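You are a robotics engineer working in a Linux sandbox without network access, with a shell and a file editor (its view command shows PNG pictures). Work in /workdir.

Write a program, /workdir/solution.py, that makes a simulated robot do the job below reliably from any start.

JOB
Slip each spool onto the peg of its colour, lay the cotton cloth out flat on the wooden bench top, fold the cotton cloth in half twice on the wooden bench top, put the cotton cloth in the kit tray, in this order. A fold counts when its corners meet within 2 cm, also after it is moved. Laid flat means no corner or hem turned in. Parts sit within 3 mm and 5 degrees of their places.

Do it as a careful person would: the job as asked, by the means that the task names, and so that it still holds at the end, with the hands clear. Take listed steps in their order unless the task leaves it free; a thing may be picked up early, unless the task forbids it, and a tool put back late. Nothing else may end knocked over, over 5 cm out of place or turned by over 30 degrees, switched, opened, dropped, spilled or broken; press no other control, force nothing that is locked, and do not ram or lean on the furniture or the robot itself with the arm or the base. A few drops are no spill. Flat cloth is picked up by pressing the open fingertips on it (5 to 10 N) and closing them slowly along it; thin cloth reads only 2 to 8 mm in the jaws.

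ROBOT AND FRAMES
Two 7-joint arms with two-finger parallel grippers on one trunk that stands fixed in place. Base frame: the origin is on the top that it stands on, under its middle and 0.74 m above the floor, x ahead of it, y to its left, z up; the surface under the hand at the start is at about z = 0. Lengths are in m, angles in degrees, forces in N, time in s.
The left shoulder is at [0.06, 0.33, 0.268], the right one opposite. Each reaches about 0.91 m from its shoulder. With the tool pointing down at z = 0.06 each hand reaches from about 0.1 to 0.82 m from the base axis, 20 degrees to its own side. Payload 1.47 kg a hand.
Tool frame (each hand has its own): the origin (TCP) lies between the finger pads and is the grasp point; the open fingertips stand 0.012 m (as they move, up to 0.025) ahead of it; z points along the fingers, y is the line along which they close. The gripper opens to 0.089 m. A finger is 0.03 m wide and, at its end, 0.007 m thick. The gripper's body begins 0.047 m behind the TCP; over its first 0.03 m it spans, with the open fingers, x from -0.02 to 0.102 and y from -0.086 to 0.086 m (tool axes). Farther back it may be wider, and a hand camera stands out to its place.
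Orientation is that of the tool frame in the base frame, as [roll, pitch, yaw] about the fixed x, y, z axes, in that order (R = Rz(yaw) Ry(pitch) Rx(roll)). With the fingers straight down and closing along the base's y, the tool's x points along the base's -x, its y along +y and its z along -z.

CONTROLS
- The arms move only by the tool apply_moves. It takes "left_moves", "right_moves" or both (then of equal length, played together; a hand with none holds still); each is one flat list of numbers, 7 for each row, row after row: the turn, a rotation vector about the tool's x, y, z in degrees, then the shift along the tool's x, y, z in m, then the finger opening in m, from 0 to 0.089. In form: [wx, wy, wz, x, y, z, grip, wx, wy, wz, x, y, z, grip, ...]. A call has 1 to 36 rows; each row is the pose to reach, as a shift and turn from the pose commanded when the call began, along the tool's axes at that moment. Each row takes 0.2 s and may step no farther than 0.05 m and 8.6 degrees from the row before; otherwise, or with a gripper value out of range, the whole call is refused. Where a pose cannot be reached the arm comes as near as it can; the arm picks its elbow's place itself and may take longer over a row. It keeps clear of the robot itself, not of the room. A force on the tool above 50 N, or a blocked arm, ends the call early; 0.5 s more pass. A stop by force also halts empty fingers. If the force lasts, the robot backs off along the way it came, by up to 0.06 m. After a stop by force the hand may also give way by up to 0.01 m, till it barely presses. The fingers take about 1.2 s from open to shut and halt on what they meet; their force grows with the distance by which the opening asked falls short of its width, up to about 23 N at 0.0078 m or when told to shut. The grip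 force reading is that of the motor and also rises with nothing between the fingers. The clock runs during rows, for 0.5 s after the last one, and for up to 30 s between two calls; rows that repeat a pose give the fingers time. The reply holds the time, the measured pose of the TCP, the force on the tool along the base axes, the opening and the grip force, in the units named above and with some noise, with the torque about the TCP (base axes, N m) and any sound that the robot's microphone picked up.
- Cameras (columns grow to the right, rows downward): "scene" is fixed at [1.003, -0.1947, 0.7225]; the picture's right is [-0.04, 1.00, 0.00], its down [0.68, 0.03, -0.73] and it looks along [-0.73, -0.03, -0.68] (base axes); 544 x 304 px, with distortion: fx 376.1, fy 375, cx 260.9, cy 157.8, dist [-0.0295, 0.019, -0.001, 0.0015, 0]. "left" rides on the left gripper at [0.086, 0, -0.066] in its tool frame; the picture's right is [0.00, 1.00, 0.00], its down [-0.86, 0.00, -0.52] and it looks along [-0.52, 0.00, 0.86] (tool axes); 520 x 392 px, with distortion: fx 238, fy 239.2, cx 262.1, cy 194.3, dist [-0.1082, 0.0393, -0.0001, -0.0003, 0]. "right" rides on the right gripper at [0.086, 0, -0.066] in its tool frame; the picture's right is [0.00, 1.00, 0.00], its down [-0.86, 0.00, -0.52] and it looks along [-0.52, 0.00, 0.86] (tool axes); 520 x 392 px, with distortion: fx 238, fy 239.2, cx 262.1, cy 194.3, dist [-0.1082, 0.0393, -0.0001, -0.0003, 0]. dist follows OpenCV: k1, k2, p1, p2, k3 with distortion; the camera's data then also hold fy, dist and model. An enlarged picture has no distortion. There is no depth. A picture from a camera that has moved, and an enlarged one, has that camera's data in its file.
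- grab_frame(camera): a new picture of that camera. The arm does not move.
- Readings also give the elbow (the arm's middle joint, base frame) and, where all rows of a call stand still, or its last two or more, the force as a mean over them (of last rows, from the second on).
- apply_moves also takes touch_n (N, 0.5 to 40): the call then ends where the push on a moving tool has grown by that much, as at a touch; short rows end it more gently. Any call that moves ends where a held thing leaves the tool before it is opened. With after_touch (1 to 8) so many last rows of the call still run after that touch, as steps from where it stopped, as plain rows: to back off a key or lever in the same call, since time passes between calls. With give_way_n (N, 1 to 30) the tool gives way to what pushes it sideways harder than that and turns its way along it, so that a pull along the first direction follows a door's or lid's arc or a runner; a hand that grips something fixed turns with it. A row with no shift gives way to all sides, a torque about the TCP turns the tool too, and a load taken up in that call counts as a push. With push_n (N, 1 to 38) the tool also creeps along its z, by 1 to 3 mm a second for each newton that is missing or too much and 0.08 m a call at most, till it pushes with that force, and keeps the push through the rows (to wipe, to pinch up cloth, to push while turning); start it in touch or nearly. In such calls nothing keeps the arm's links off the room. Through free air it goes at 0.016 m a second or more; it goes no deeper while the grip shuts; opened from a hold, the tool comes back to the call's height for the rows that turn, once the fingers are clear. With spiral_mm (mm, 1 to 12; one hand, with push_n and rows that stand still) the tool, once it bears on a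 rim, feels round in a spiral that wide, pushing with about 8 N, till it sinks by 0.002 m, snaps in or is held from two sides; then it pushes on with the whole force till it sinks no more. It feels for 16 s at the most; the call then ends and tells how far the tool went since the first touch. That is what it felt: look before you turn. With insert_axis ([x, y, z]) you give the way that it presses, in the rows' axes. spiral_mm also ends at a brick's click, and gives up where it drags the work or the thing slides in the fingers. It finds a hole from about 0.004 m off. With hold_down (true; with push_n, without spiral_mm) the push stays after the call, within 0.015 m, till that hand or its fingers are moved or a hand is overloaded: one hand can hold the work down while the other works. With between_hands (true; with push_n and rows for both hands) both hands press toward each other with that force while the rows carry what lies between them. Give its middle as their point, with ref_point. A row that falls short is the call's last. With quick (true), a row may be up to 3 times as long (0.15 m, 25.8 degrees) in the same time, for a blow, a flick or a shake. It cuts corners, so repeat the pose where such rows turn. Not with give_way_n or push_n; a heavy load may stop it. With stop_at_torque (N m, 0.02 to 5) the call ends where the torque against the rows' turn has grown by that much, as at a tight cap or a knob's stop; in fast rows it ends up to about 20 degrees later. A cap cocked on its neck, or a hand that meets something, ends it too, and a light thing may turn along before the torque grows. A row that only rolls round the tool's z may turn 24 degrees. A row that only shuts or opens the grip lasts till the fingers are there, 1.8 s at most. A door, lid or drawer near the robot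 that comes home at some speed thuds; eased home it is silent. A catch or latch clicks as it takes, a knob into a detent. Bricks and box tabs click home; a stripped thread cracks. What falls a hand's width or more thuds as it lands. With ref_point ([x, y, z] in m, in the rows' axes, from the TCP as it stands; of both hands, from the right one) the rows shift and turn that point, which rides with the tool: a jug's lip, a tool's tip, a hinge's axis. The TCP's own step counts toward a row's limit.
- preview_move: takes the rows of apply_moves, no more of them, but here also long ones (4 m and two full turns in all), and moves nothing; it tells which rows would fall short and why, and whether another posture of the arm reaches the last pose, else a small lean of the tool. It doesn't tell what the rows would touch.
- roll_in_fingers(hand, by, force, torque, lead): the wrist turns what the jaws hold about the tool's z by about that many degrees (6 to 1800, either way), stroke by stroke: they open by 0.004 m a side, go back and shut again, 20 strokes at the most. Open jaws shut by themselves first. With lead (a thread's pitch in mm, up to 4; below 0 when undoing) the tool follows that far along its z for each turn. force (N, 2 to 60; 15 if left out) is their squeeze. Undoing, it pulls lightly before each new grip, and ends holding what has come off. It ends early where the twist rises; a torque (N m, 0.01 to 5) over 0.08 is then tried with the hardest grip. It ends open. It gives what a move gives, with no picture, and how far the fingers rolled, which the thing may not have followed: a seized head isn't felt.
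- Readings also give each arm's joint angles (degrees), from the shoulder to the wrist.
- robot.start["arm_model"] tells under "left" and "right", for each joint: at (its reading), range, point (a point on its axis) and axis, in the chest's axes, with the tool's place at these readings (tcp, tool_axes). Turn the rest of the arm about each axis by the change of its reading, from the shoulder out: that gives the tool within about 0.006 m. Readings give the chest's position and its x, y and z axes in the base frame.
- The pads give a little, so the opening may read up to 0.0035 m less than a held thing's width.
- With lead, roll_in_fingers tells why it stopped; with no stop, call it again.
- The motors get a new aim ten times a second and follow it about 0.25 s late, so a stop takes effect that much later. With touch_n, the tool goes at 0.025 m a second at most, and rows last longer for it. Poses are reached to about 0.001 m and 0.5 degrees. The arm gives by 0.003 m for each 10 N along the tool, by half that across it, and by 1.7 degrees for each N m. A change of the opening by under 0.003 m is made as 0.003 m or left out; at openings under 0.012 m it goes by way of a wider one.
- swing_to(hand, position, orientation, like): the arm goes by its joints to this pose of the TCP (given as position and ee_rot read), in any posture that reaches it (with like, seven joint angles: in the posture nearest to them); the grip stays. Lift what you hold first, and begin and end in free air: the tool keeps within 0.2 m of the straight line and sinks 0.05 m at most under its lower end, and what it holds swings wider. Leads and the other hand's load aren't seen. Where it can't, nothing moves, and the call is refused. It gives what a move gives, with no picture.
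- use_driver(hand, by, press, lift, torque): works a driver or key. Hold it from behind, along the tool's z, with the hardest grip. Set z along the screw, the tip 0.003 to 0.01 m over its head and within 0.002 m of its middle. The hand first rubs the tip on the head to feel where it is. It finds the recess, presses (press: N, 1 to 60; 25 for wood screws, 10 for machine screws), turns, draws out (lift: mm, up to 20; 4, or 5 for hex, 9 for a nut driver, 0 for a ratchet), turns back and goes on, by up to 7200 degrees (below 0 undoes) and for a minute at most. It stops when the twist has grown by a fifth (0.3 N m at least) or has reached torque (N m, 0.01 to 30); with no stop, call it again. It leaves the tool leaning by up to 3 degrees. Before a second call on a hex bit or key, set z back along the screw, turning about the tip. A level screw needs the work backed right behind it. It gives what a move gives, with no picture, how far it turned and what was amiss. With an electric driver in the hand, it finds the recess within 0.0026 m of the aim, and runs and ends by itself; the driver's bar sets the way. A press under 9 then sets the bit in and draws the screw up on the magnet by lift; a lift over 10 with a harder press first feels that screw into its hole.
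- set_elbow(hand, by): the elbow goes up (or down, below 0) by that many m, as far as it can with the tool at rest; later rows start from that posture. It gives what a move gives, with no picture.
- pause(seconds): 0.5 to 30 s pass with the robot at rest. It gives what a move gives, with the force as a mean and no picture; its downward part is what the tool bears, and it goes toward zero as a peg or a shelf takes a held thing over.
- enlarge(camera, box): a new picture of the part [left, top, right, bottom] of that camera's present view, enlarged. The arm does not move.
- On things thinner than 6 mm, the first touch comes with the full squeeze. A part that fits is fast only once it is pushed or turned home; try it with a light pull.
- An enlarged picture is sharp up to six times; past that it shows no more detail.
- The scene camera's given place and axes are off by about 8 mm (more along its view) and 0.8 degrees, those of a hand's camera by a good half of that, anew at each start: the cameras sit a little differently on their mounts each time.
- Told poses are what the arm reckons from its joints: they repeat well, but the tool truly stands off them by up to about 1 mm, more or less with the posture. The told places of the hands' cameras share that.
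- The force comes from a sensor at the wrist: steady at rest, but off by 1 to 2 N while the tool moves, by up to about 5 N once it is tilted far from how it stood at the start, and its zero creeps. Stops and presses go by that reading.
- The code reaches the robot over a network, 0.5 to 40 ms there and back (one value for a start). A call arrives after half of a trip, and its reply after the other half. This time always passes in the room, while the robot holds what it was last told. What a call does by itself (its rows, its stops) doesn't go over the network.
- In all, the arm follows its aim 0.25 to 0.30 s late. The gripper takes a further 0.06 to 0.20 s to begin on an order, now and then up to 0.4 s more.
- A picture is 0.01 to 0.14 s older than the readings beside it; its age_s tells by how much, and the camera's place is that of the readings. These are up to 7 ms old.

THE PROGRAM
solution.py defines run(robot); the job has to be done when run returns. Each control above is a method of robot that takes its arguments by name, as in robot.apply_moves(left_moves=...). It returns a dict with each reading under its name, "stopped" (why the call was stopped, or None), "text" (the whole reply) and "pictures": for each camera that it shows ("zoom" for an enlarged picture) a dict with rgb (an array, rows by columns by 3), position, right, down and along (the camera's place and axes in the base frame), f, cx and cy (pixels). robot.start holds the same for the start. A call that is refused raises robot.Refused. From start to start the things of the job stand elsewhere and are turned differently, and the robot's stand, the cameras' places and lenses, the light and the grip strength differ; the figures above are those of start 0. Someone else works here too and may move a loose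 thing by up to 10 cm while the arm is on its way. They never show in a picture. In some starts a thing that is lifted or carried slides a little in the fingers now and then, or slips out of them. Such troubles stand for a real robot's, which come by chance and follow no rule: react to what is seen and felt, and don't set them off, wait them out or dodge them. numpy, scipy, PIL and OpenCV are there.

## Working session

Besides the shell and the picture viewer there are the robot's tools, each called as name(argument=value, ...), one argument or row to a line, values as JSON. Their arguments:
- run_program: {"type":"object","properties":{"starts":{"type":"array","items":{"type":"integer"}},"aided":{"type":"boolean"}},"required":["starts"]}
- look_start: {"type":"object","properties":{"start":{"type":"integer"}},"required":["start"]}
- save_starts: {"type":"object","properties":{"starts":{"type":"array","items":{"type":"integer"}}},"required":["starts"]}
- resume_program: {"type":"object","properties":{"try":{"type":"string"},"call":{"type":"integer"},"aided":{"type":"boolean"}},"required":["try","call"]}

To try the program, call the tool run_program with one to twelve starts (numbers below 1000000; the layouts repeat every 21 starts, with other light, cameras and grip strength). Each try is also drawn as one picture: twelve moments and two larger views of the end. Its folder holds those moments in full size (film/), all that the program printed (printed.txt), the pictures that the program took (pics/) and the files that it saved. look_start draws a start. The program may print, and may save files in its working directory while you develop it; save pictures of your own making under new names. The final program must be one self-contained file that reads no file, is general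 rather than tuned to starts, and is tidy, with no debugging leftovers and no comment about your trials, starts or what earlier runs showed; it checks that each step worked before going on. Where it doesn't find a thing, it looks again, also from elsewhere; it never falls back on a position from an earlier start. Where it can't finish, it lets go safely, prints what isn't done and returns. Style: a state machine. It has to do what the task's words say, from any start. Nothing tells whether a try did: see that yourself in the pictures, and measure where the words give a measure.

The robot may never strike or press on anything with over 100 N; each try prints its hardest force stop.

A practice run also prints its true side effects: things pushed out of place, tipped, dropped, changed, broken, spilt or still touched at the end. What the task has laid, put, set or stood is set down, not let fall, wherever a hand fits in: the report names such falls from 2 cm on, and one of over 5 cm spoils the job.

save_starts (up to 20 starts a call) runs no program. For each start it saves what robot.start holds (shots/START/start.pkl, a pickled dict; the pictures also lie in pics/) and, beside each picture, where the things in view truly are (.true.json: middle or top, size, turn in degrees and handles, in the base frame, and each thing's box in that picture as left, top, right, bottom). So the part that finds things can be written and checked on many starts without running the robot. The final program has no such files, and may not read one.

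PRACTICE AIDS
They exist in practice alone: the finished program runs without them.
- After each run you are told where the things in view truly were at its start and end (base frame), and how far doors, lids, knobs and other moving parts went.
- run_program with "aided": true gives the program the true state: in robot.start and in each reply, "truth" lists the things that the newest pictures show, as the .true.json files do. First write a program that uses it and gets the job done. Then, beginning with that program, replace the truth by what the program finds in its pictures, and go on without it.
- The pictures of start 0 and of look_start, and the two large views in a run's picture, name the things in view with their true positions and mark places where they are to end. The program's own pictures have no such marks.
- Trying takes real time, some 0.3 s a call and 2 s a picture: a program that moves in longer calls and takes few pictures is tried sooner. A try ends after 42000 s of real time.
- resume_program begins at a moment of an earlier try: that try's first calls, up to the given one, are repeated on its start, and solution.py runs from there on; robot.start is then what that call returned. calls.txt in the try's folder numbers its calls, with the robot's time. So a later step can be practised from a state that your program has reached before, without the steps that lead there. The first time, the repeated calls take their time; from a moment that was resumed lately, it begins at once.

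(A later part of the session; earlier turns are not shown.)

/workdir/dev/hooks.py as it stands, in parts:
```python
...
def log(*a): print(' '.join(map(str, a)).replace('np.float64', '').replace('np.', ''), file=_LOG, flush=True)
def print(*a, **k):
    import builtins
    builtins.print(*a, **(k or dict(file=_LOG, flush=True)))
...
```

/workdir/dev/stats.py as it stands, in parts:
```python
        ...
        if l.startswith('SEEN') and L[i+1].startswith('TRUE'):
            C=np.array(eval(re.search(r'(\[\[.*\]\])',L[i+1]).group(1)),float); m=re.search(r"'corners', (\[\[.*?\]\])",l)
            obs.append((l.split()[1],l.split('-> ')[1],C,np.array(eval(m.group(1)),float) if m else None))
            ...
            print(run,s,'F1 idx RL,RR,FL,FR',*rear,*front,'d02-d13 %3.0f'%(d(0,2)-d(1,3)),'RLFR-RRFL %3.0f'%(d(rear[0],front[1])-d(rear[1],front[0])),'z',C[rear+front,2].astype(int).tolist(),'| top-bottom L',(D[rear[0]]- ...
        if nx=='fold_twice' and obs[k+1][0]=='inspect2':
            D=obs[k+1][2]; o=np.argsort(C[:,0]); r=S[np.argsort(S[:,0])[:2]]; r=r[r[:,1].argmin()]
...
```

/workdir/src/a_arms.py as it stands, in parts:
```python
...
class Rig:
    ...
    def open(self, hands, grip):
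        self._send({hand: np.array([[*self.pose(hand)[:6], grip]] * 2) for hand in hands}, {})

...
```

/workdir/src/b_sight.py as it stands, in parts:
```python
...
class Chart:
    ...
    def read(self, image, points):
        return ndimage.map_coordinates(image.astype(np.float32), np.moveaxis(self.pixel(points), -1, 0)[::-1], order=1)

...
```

run_program(
  starts=[85,88,91,92,93,94,96,97,98,101,103,62],
  aided=true,
)

```text
start 85: the program ran to its end; ended at 523 s after 287 calls; force stops 0; side effects: none; picture: runs/040_start85/film.png
truly, at the start (base frame, m): twine spool middle [0.298, 0.312, 0.027], turned 87.0 degrees; twine spool middle [0.398, 0.315, 0.027], turned 87.0 degrees; twine spool middle [0.315, 0.441, 0.027], turned 87.0 degrees; twine spool middle [0.414, 0.41, 0.027], turned 87.0 degrees; cotton cloth middle [0.325, -0.259, 0.025], its own corners [[0.236, -0.337, 0.003], [0.325, -0.317, 0.025], [0.4, -0.356, 0.001], [0.31, -0.148, 0.001]], 26% lying open; wooden bench top top [0.217, 0.23, 0.0], turned 90.0 degrees; kit tray top [0.36, 0.368, 0.006], turned -94.0 degrees; kit tray middle [0.391, 0.366, 0.025], turned -94.0 degrees
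truly, at the end (base frame, m): twine spool middle [0.534, 0.442, 0.027], turned 105.0 degrees; twine spool middle [0.528, 0.381, 0.027], turned 95.0 degrees; twine spool middle [0.523, 0.321, 0.027], turned 64.0 degrees; twine spool middle [0.518, 0.262, 0.027], turned 65.0 degrees; cotton cloth middle [0.469, -0.06, 0.001], its own corners [[0.29, -0.143, 0.001], [0.64, -0.142, -0.003], [0.647, -0.143, 0.0], [0.305, -0.131, 0.015]], 51% lying open; wooden bench top top [0.217, 0.23, 0.0], turned 90.0 degrees; kit tray top [0.367, 0.366, 0.006], turned -95.0 degrees; kit tray middle [0.399, 0.364, 0.025], turned -95.0 degrees

start 88: the program ran to its end; ended at 117 s after 76 calls; force stops 0; side effects: none; picture: runs/040_start88/film.png
truly, at the start (base frame, m): twine spool middle [0.316, 0.304, 0.027], turned 78.0 degrees; twine spool middle [0.416, 0.292, 0.027], turned 78.0 degrees; twine spool middle [0.354, 0.428, 0.027], turned 78.0 degrees; twine spool middle [0.446, 0.383, 0.027], turned 78.0 degrees; cotton cloth middle [0.267, -0.302, 0.022], its own corners [[0.166, -0.359, 0.002], [0.271, -0.348, 0.001], [0.346, -0.41, 0.001], [0.275, -0.192, 0.001]], 29% lying open; kit tray top [0.386, 0.35, 0.006], turned -102.0 degrees; kit tray middle [0.417, 0.343, 0.025], turned -102.0 degrees
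truly, at the end (base frame, m): twine spool middle [0.562, 0.4, 0.027], turned 91.0 degrees; twine spool middle [0.55, 0.341, 0.027], turned 85.0 degrees; twine spool middle [0.536, 0.283, 0.027], turned 53.0 degrees; twine spool middle [0.523, 0.224, 0.027], turned 58.0 degrees; cotton cloth middle [0.267, -0.302, 0.022], its own corners [[0.166, -0.359, 0.002], [0.271, -0.348, 0.001], [0.346, -0.41, 0.001], [0.275, -0.192, 0.001]], 29% lying open; wooden bench top top [0.217, 0.18, 0.0], turned 90.0 degrees; kit tray top [0.388, 0.347, 0.006], turned -103.0 degrees; kit tray middle [0.419, 0.34, 0.025], turned -103.0 degrees

start 91: the program ran to its end; ended at 473 s after 254 calls; force stops 0; side effects: none; picture: runs/040_start91/film.png
truly, at the start (base frame, m): twine spool middle [0.463, 0.205, 0.027], turned -132.0 degrees; twine spool middle [0.382, 0.264, 0.027], turned -132.0 degrees; twine spool middle [0.369, 0.114, 0.027], turned -132.0 degrees; twine spool middle [0.311, 0.2, 0.027], turned -132.0 degrees; cotton cloth middle [0.285, -0.361, 0.022], its own corners [[0.199, -0.453, 0.001], [0.303, -0.394, 0.001], [0.412, -0.392, 0.008], [0.206, -0.273, 0.001]], 29% lying open; wooden bench top top [0.218, 0.13, 0.0], turned 90.0 degrees; kit tray top [0.38, 0.199, 0.006], turned 48.0 degrees; kit tray middle [0.356, 0.22, 0.025], turned 48.0 degrees
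truly, at the end (base frame, m): twine spool middle [0.203, 0.239, 0.027], turned -148.0 degrees; twine spool middle [0.244, 0.282, 0.027], turned -141.0 degrees; twine spool middle [0.284, 0.327, 0.027], turned -98.0 degrees; twine spool middle [0.324, 0.372, 0.027], turned -96.0 degrees; cotton cloth middle [0.368, 0.214, 0.012], its own corners [[0.367, 0.327, 0.012], [0.377, 0.321, 0.01], [0.37, 0.325, 0.011], [0.374, 0.323, 0.012]], 23% lying open; wooden bench top top [0.218, 0.13, 0.0], turned 90.0 degrees; kit tray top [0.381, 0.199, 0.006], turned 48.0 degrees; kit tray middle [0.358, 0.22, 0.025], turned 48.0 degrees

start 92: the program ran to its end; ended at 433 s after 236 calls; force stops 0; side effects: none; picture: runs/040_start92/film.png
truly, at the start (base frame, m): twine spool middle [0.391, 0.236, 0.027], turned 158.0 degrees; twine spool middle [0.418, 0.333, 0.027], turned 158.0 degrees; twine spool middle [0.274, 0.293, 0.027], turned 158.0 degrees; twine spool middle [0.334, 0.377, 0.027], turned 158.0 degrees; cotton cloth middle [0.264, -0.358, 0.026], its own corners [[0.221, -0.457, 0.001], [0.3, -0.385, 0.001], [0.396, -0.385, 0.001], [0.187, -0.276, 0.001]], 27% lying open; wooden bench top top [0.218, 0.18, 0.0], turned 90.0 degrees; kit tray top [0.357, 0.313, 0.006], turned -22.0 degrees; kit tray middle [0.368, 0.342, 0.025], turned -22.0 degrees
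truly, at the end (base frame, m): twine spool middle [0.336, 0.501, 0.027], turned -158.0 degrees; twine spool middle [0.391, 0.478, 0.027], turned -179.0 degrees; twine spool middle [0.446, 0.454, 0.027], turned -176.0 degrees; twine spool middle [0.502, 0.431, 0.027], turned 160.0 degrees; cotton cloth middle [0.332, 0.327, 0.012], its own corners [[0.293, 0.437, 0.009], [0.298, 0.433, 0.009], [0.292, 0.435, 0.007], [0.297, 0.426, 0.011]], 24% lying open; wooden bench top top [0.218, 0.18, 0.0], turned 90.0 degrees; kit tray top [0.357, 0.32, 0.006], turned -23.0 degrees; kit tray middle [0.369, 0.349, 0.025], turned -23.0 degrees

start 93: the program ran to its end; ended at 493 s after 262 calls; force stops 0; side effects: none; picture: runs/040_start93/film.png
truly, at the start (base frame, m): twine spool middle [0.312, 0.392, 0.027], turned 31.0 degrees; twine spool middle [0.373, 0.311, 0.027], turned 31.0 degrees; twine spool middle [0.428, 0.451, 0.027], turned 31.0 degrees; twine spool middle [0.459, 0.352, 0.027], turned 31.0 degrees; cotton cloth middle [0.263, -0.359, 0.02], its own corners [[0.218, -0.48, 0.011], [0.309, -0.404, 0.001], [0.345, -0.399, 0.018], [0.201, -0.288, 0.001]], 28% lying open; kit tray top [0.394, 0.373, 0.006], turned -149.0 degrees; kit tray middle [0.41, 0.346, 0.025], turned -149.0 degrees
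truly, at the end (base frame, m): twine spool middle [0.554, 0.279, 0.027], turned 11.0 degrees; twine spool middle [0.503, 0.248, 0.027], turned 25.0 degrees; twine spool middle [0.451, 0.218, 0.027], turned -1.0 degrees; twine spool middle [0.4, 0.187, 0.027], turned 6.0 degrees; cotton cloth middle [0.372, 0.367, 0.012], its own corners [[0.286, 0.425, 0.011], [0.28, 0.424, 0.011], [0.278, 0.419, 0.01], [0.278, 0.414, 0.012]], 23% lying open; wooden bench top top [0.218, 0.18, 0.0], turned 90.0 degrees; kit tray top [0.395, 0.369, 0.006], turned -149.0 degrees; kit tray middle [0.411, 0.342, 0.025], turned -149.0 degrees

start 94: the program ran to its end; ended at 435 s after 238 calls; force stops 0; side effects: none; picture: runs/040_start94/film.png
truly, at the start (base frame, m): twine spool middle [0.357, 0.366, 0.027], turned -21.0 degrees; twine spool middle [0.331, 0.269, 0.027], turned -21.0 degrees; twine spool middle [0.475, 0.311, 0.027], turned -21.0 degrees; twine spool middle [0.416, 0.226, 0.027], turned -21.0 degrees; cotton cloth middle [0.227, -0.374, 0.025], its own corners [[0.157, -0.471, 0.001], [0.247, -0.443, 0.018], [0.344, -0.434, 0.002], [0.171, -0.297, 0.001]], 24% lying open; wooden bench top top [0.217, 0.13, 0.0], turned 90.0 degrees; kit tray top [0.392, 0.29, 0.006], turned 159.0 degrees; kit tray middle [0.381, 0.261, 0.025], turned 159.0 degrees
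truly, at the end (base frame, m): twine spool middle [0.42, 0.106, 0.027], turned -59.0 degrees; twine spool middle [0.363, 0.128, 0.027], turned -43.0 degrees; twine spool middle [0.307, 0.15, 0.027], turned -53.0 degrees; twine spool middle [0.251, 0.171, 0.027], turned -44.0 degrees; cotton cloth middle [0.351, 0.297, 0.01], its own corners [[0.314, 0.399, 0.013], [0.316, 0.398, 0.012], [0.315, 0.401, 0.007], [0.321, 0.392, 0.024]], 23% lying open; wooden bench top top [0.217, 0.13, 0.0], turned 90.0 degrees; kit tray top [0.392, 0.287, 0.006], turned 159.0 degrees; kit tray middle [0.381, 0.258, 0.025], turned 159.0 degrees

start 96: the program ran to its end; ended at 493 s after 262 calls; force stops 0; side effects: none; picture: runs/040_start96/film.png
truly, at the start (base frame, m): twine spool middle [0.453, 0.334, 0.027], turned -102.0 degrees; twine spool middle [0.353, 0.344, 0.027], turned -102.0 degrees; twine spool middle [0.417, 0.208, 0.027], turned -102.0 degrees; twine spool middle [0.324, 0.253, 0.027], turned -102.0 degrees; cotton cloth middle [0.312, -0.343, 0.026], its own corners [[0.224, -0.427, 0.013], [0.313, -0.405, 0.001], [0.407, -0.431, 0.004], [0.303, -0.241, 0.001]], 24% lying open; wooden bench top top [0.218, 0.18, 0.0], turned 90.0 degrees; kit tray top [0.384, 0.287, 0.006], turned 78.0 degrees; kit tray middle [0.353, 0.293, 0.025], turned 78.0 degrees
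truly, at the end (base frame, m): twine spool middle [0.213, 0.226, 0.027], turned -138.0 degrees; twine spool middle [0.224, 0.285, 0.027], turned -119.0 degrees; twine spool middle [0.235, 0.344, 0.027], turned -76.0 degrees; twine spool middle [0.247, 0.403, 0.027], turned -62.0 degrees; cotton cloth middle [0.363, 0.287, 0.013], its own corners [[0.308, 0.379, 0.009], [0.312, 0.386, 0.009], [0.312, 0.386, 0.007], [0.311, 0.383, 0.009]], 23% lying open; wooden bench top top [0.218, 0.18, 0.0], turned 90.0 degrees; kit tray top [0.385, 0.285, 0.006], turned 79.0 degrees; kit tray middle [0.354, 0.291, 0.025], turned 79.0 degrees

start 97: the program ran to its end; ended at 445 s after 248 calls; force stops 0; side effects: none; picture: runs/040_start97/film.png
truly, at the start (base frame, m): twine spool middle [0.283, 0.325, 0.027], turned 45.0 degrees; twine spool middle [0.361, 0.262, 0.027], turned 45.0 degrees; twine spool middle [0.382, 0.41, 0.027], turned 45.0 degrees; twine spool middle [0.435, 0.322, 0.027], turned 45.0 degrees; cotton cloth middle [0.273, -0.382, 0.024], its own corners [[0.189, -0.459, 0.008], [0.281, -0.423, 0.001], [0.37, -0.452, 0.028], [0.225, -0.333, 0.001]], 25% lying open; wooden bench top top [0.218, 0.18, 0.0], turned 90.0 degrees; kit tray top [0.367, 0.326, 0.006], turned -135.0 degrees; kit tray middle [0.389, 0.304, 0.025], turned -135.0 degrees
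truly, at the end (base frame, m): twine spool middle [0.541, 0.276, 0.027], turned 40.0 degrees; twine spool middle [0.499, 0.233, 0.027], turned 46.0 degrees; twine spool middle [0.457, 0.192, 0.027], turned 12.0 degrees; twine spool middle [0.415, 0.148, 0.027], turned 19.0 degrees; cotton cloth middle [0.344, 0.338, 0.011], its own corners [[0.332, 0.451, 0.009], [0.335, 0.449, 0.011], [0.334, 0.446, 0.007], [0.335, 0.446, 0.008]], 24% lying open; wooden bench top top [0.218, 0.18, 0.0], turned 90.0 degrees; kit tray top [0.367, 0.325, 0.006], turned -135.0 degrees; kit tray middle [0.389, 0.303, 0.025], turned -135.0 degrees

start 98: the program ran to its end; ended at 437 s after 244 calls; force stops 0; side effects: none; picture: runs/040_start98/film.png
truly, at the start (base frame, m): twine spool middle [0.331, 0.387, 0.027], turned 12.0 degrees; twine spool middle [0.361, 0.292, 0.027], turned 12.0 degrees; twine spool middle [0.46, 0.405, 0.027], turned 12.0 degrees; twine spool middle [0.456, 0.302, 0.027], turned 12.0 degrees; cotton cloth middle [0.286, -0.321, 0.022], its own corners [[0.246, -0.44, 0.001], [0.325, -0.354, 0.001], [0.424, -0.346, 0.023], [0.196, -0.218, 0.001]], 28% lying open; wooden bench top top [0.218, 0.13, 0.0], turned 90.0 degrees; kit tray top [0.401, 0.343, 0.006], turned -168.0 degrees; kit tray middle [0.408, 0.312, 0.025], turned -168.0 degrees
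truly, at the end (base frame, m): twine spool middle [0.525, 0.203, 0.027], turned -14.0 degrees; twine spool middle [0.466, 0.19, 0.027], turned 0.0 degrees; twine spool middle [0.408, 0.178, 0.027], turned -22.0 degrees; twine spool middle [0.349, 0.165, 0.027], turned -14.0 degrees; cotton cloth middle [0.469, -0.045, 0.001], its own corners [[0.295, -0.136, 0.001], [0.641, -0.121, 0.002], [0.646, -0.122, -0.007], [0.3, -0.133, 0.001]], 50% lying open; wooden bench top top [0.218, 0.13, 0.0], turned 90.0 degrees; kit tray top [0.403, 0.339, 0.006], turned -168.0 degrees; kit tray middle [0.41, 0.309, 0.025], turned -168.0 degrees

start 101: the program ran to its end; ended at 455 s after 250 calls; force stops 0; side effects: none; picture: runs/040_start101/film.png
truly, at the start (base frame, m): twine spool middle [0.265, 0.216, 0.027], turned 93.0 degrees; twine spool middle [0.364, 0.23, 0.027], turned 93.0 degrees; twine spool middle [0.269, 0.346, 0.027], turned 93.0 degrees; twine spool middle [0.37, 0.326, 0.027], turned 93.0 degrees; cotton cloth middle [0.297, -0.401, 0.023], its own corners [[0.195, -0.486, 0.018], [0.284, -0.458, 0.036], [0.349, -0.481, 0.003], [0.255, -0.304, 0.001]], 23% lying open; wooden bench top top [0.218, 0.13, 0.0], turned 90.0 degrees; kit tray top [0.321, 0.279, 0.006], turned -88.0 degrees; kit tray middle [0.352, 0.28, 0.025], turned -88.0 degrees
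truly, at the end (base frame, m): twine spool middle [0.477, 0.372, 0.027], turned 127.0 degrees; twine spool middle [0.479, 0.311, 0.027], turned 108.0 degrees; twine spool middle [0.481, 0.251, 0.027], turned 77.0 degrees; twine spool middle [0.482, 0.191, 0.027], turned 76.0 degrees; cotton cloth middle [0.302, 0.271, 0.012], its own corners [[0.223, 0.355, 0.011], [0.222, 0.351, 0.011], [0.225, 0.353, 0.007], [0.222, 0.349, 0.008]], 24% lying open; wooden bench top top [0.218, 0.13, 0.0], turned 90.0 degrees; kit tray top [0.321, 0.277, 0.006], turned -88.0 degrees; kit tray middle [0.353, 0.278, 0.025], turned -88.0 degrees

start 103: the program ran to its end; ended at 504 s after 291 calls; force stops 0; side effects: none; picture: runs/040_start103/film.png
truly, at the start (base frame, m): twine spool middle [0.308, 0.254, 0.027], turned 75.0 degrees; twine spool middle [0.407, 0.237, 0.027], turned 75.0 degrees; twine spool middle [0.353, 0.377, 0.027], turned 75.0 degrees; twine spool middle [0.442, 0.326, 0.027], turned 75.0 degrees; cotton cloth middle [0.301, -0.375, 0.021], its own corners [[0.231, -0.491, 0.01], [0.314, -0.42, 0.018], [0.417, -0.435, 0.001], [0.249, -0.281, 0.001]], 29% lying open; wooden bench top top [0.218, 0.13, 0.0], turned 90.0 degrees; kit tray top [0.381, 0.296, 0.006], turned -106.0 degrees; kit tray middle [0.411, 0.288, 0.025], turned -106.0 degrees
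truly, at the end (base frame, m): twine spool middle [0.558, 0.336, 0.027], turned 92.0 degrees; twine spool middle [0.542, 0.278, 0.027], turned 84.0 degrees; twine spool middle [0.525, 0.22, 0.027], turned 53.0 degrees; twine spool middle [0.509, 0.163, 0.027], turned 55.0 degrees; cotton cloth middle [0.467, -0.063, 0.001], its own corners [[0.289, -0.141, 0.001], [0.635, -0.15, -0.001], [0.642, -0.151, 0.002], [0.301, -0.139, 0.002]], 51% lying open; wooden bench top top [0.218, 0.13, 0.0], turned 90.0 degrees; kit tray top [0.381, 0.293, 0.006], turned -106.0 degrees; kit tray middle [0.412, 0.285, 0.025], turned -106.0 degrees

start 62: the program ran to its end; ended at 467 s after 280 calls; force stops 0; side effects: none; picture: runs/040_start62/film.png
truly, at the start (base frame, m): twine spool middle [0.507, 0.232, 0.027], turned 170.0 degrees; twine spool middle [0.514, 0.332, 0.027], turned 170.0 degrees; twine spool middle [0.38, 0.264, 0.027], turned 170.0 degrees; twine spool middle [0.422, 0.358, 0.027], turned 170.0 degrees; cotton cloth middle [0.284, -0.3, 0.026], its own corners [[0.187, -0.368, 0.001], [0.284, -0.344, 0.02], [0.389, -0.386, 0.002], [0.233, -0.181, 0.001]], 28% lying open; wooden bench top top [0.218, 0.18, 0.0], turned 90.0 degrees; kit tray top [0.458, 0.3, 0.006], turned -10.0 degrees; kit tray middle [0.463, 0.331, 0.025], turned -10.0 degrees
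truly, at the end (base frame, m): twine spool middle [0.401, 0.473, 0.027], turned -155.0 degrees; twine spool middle [0.46, 0.463, 0.027], turned -177.0 degrees; twine spool middle [0.518, 0.452, 0.027], turned -164.0 degrees; twine spool middle [0.577, 0.442, 0.027], turned 177.0 degrees; cotton cloth middle [0.467, -0.06, 0.001], its own corners [[0.288, -0.146, 0.001], [0.637, -0.143, 0.007], [0.644, -0.138, -0.002], [0.298, -0.144, 0.001]], 52% lying open; wooden bench top top [0.218, 0.18, 0.0], turned 90.0 degrees; kit tray top [0.46, 0.301, 0.006], turned -10.0 degrees; kit tray middle [0.466, 0.332, 0.025], turned -10.0 degrees
```

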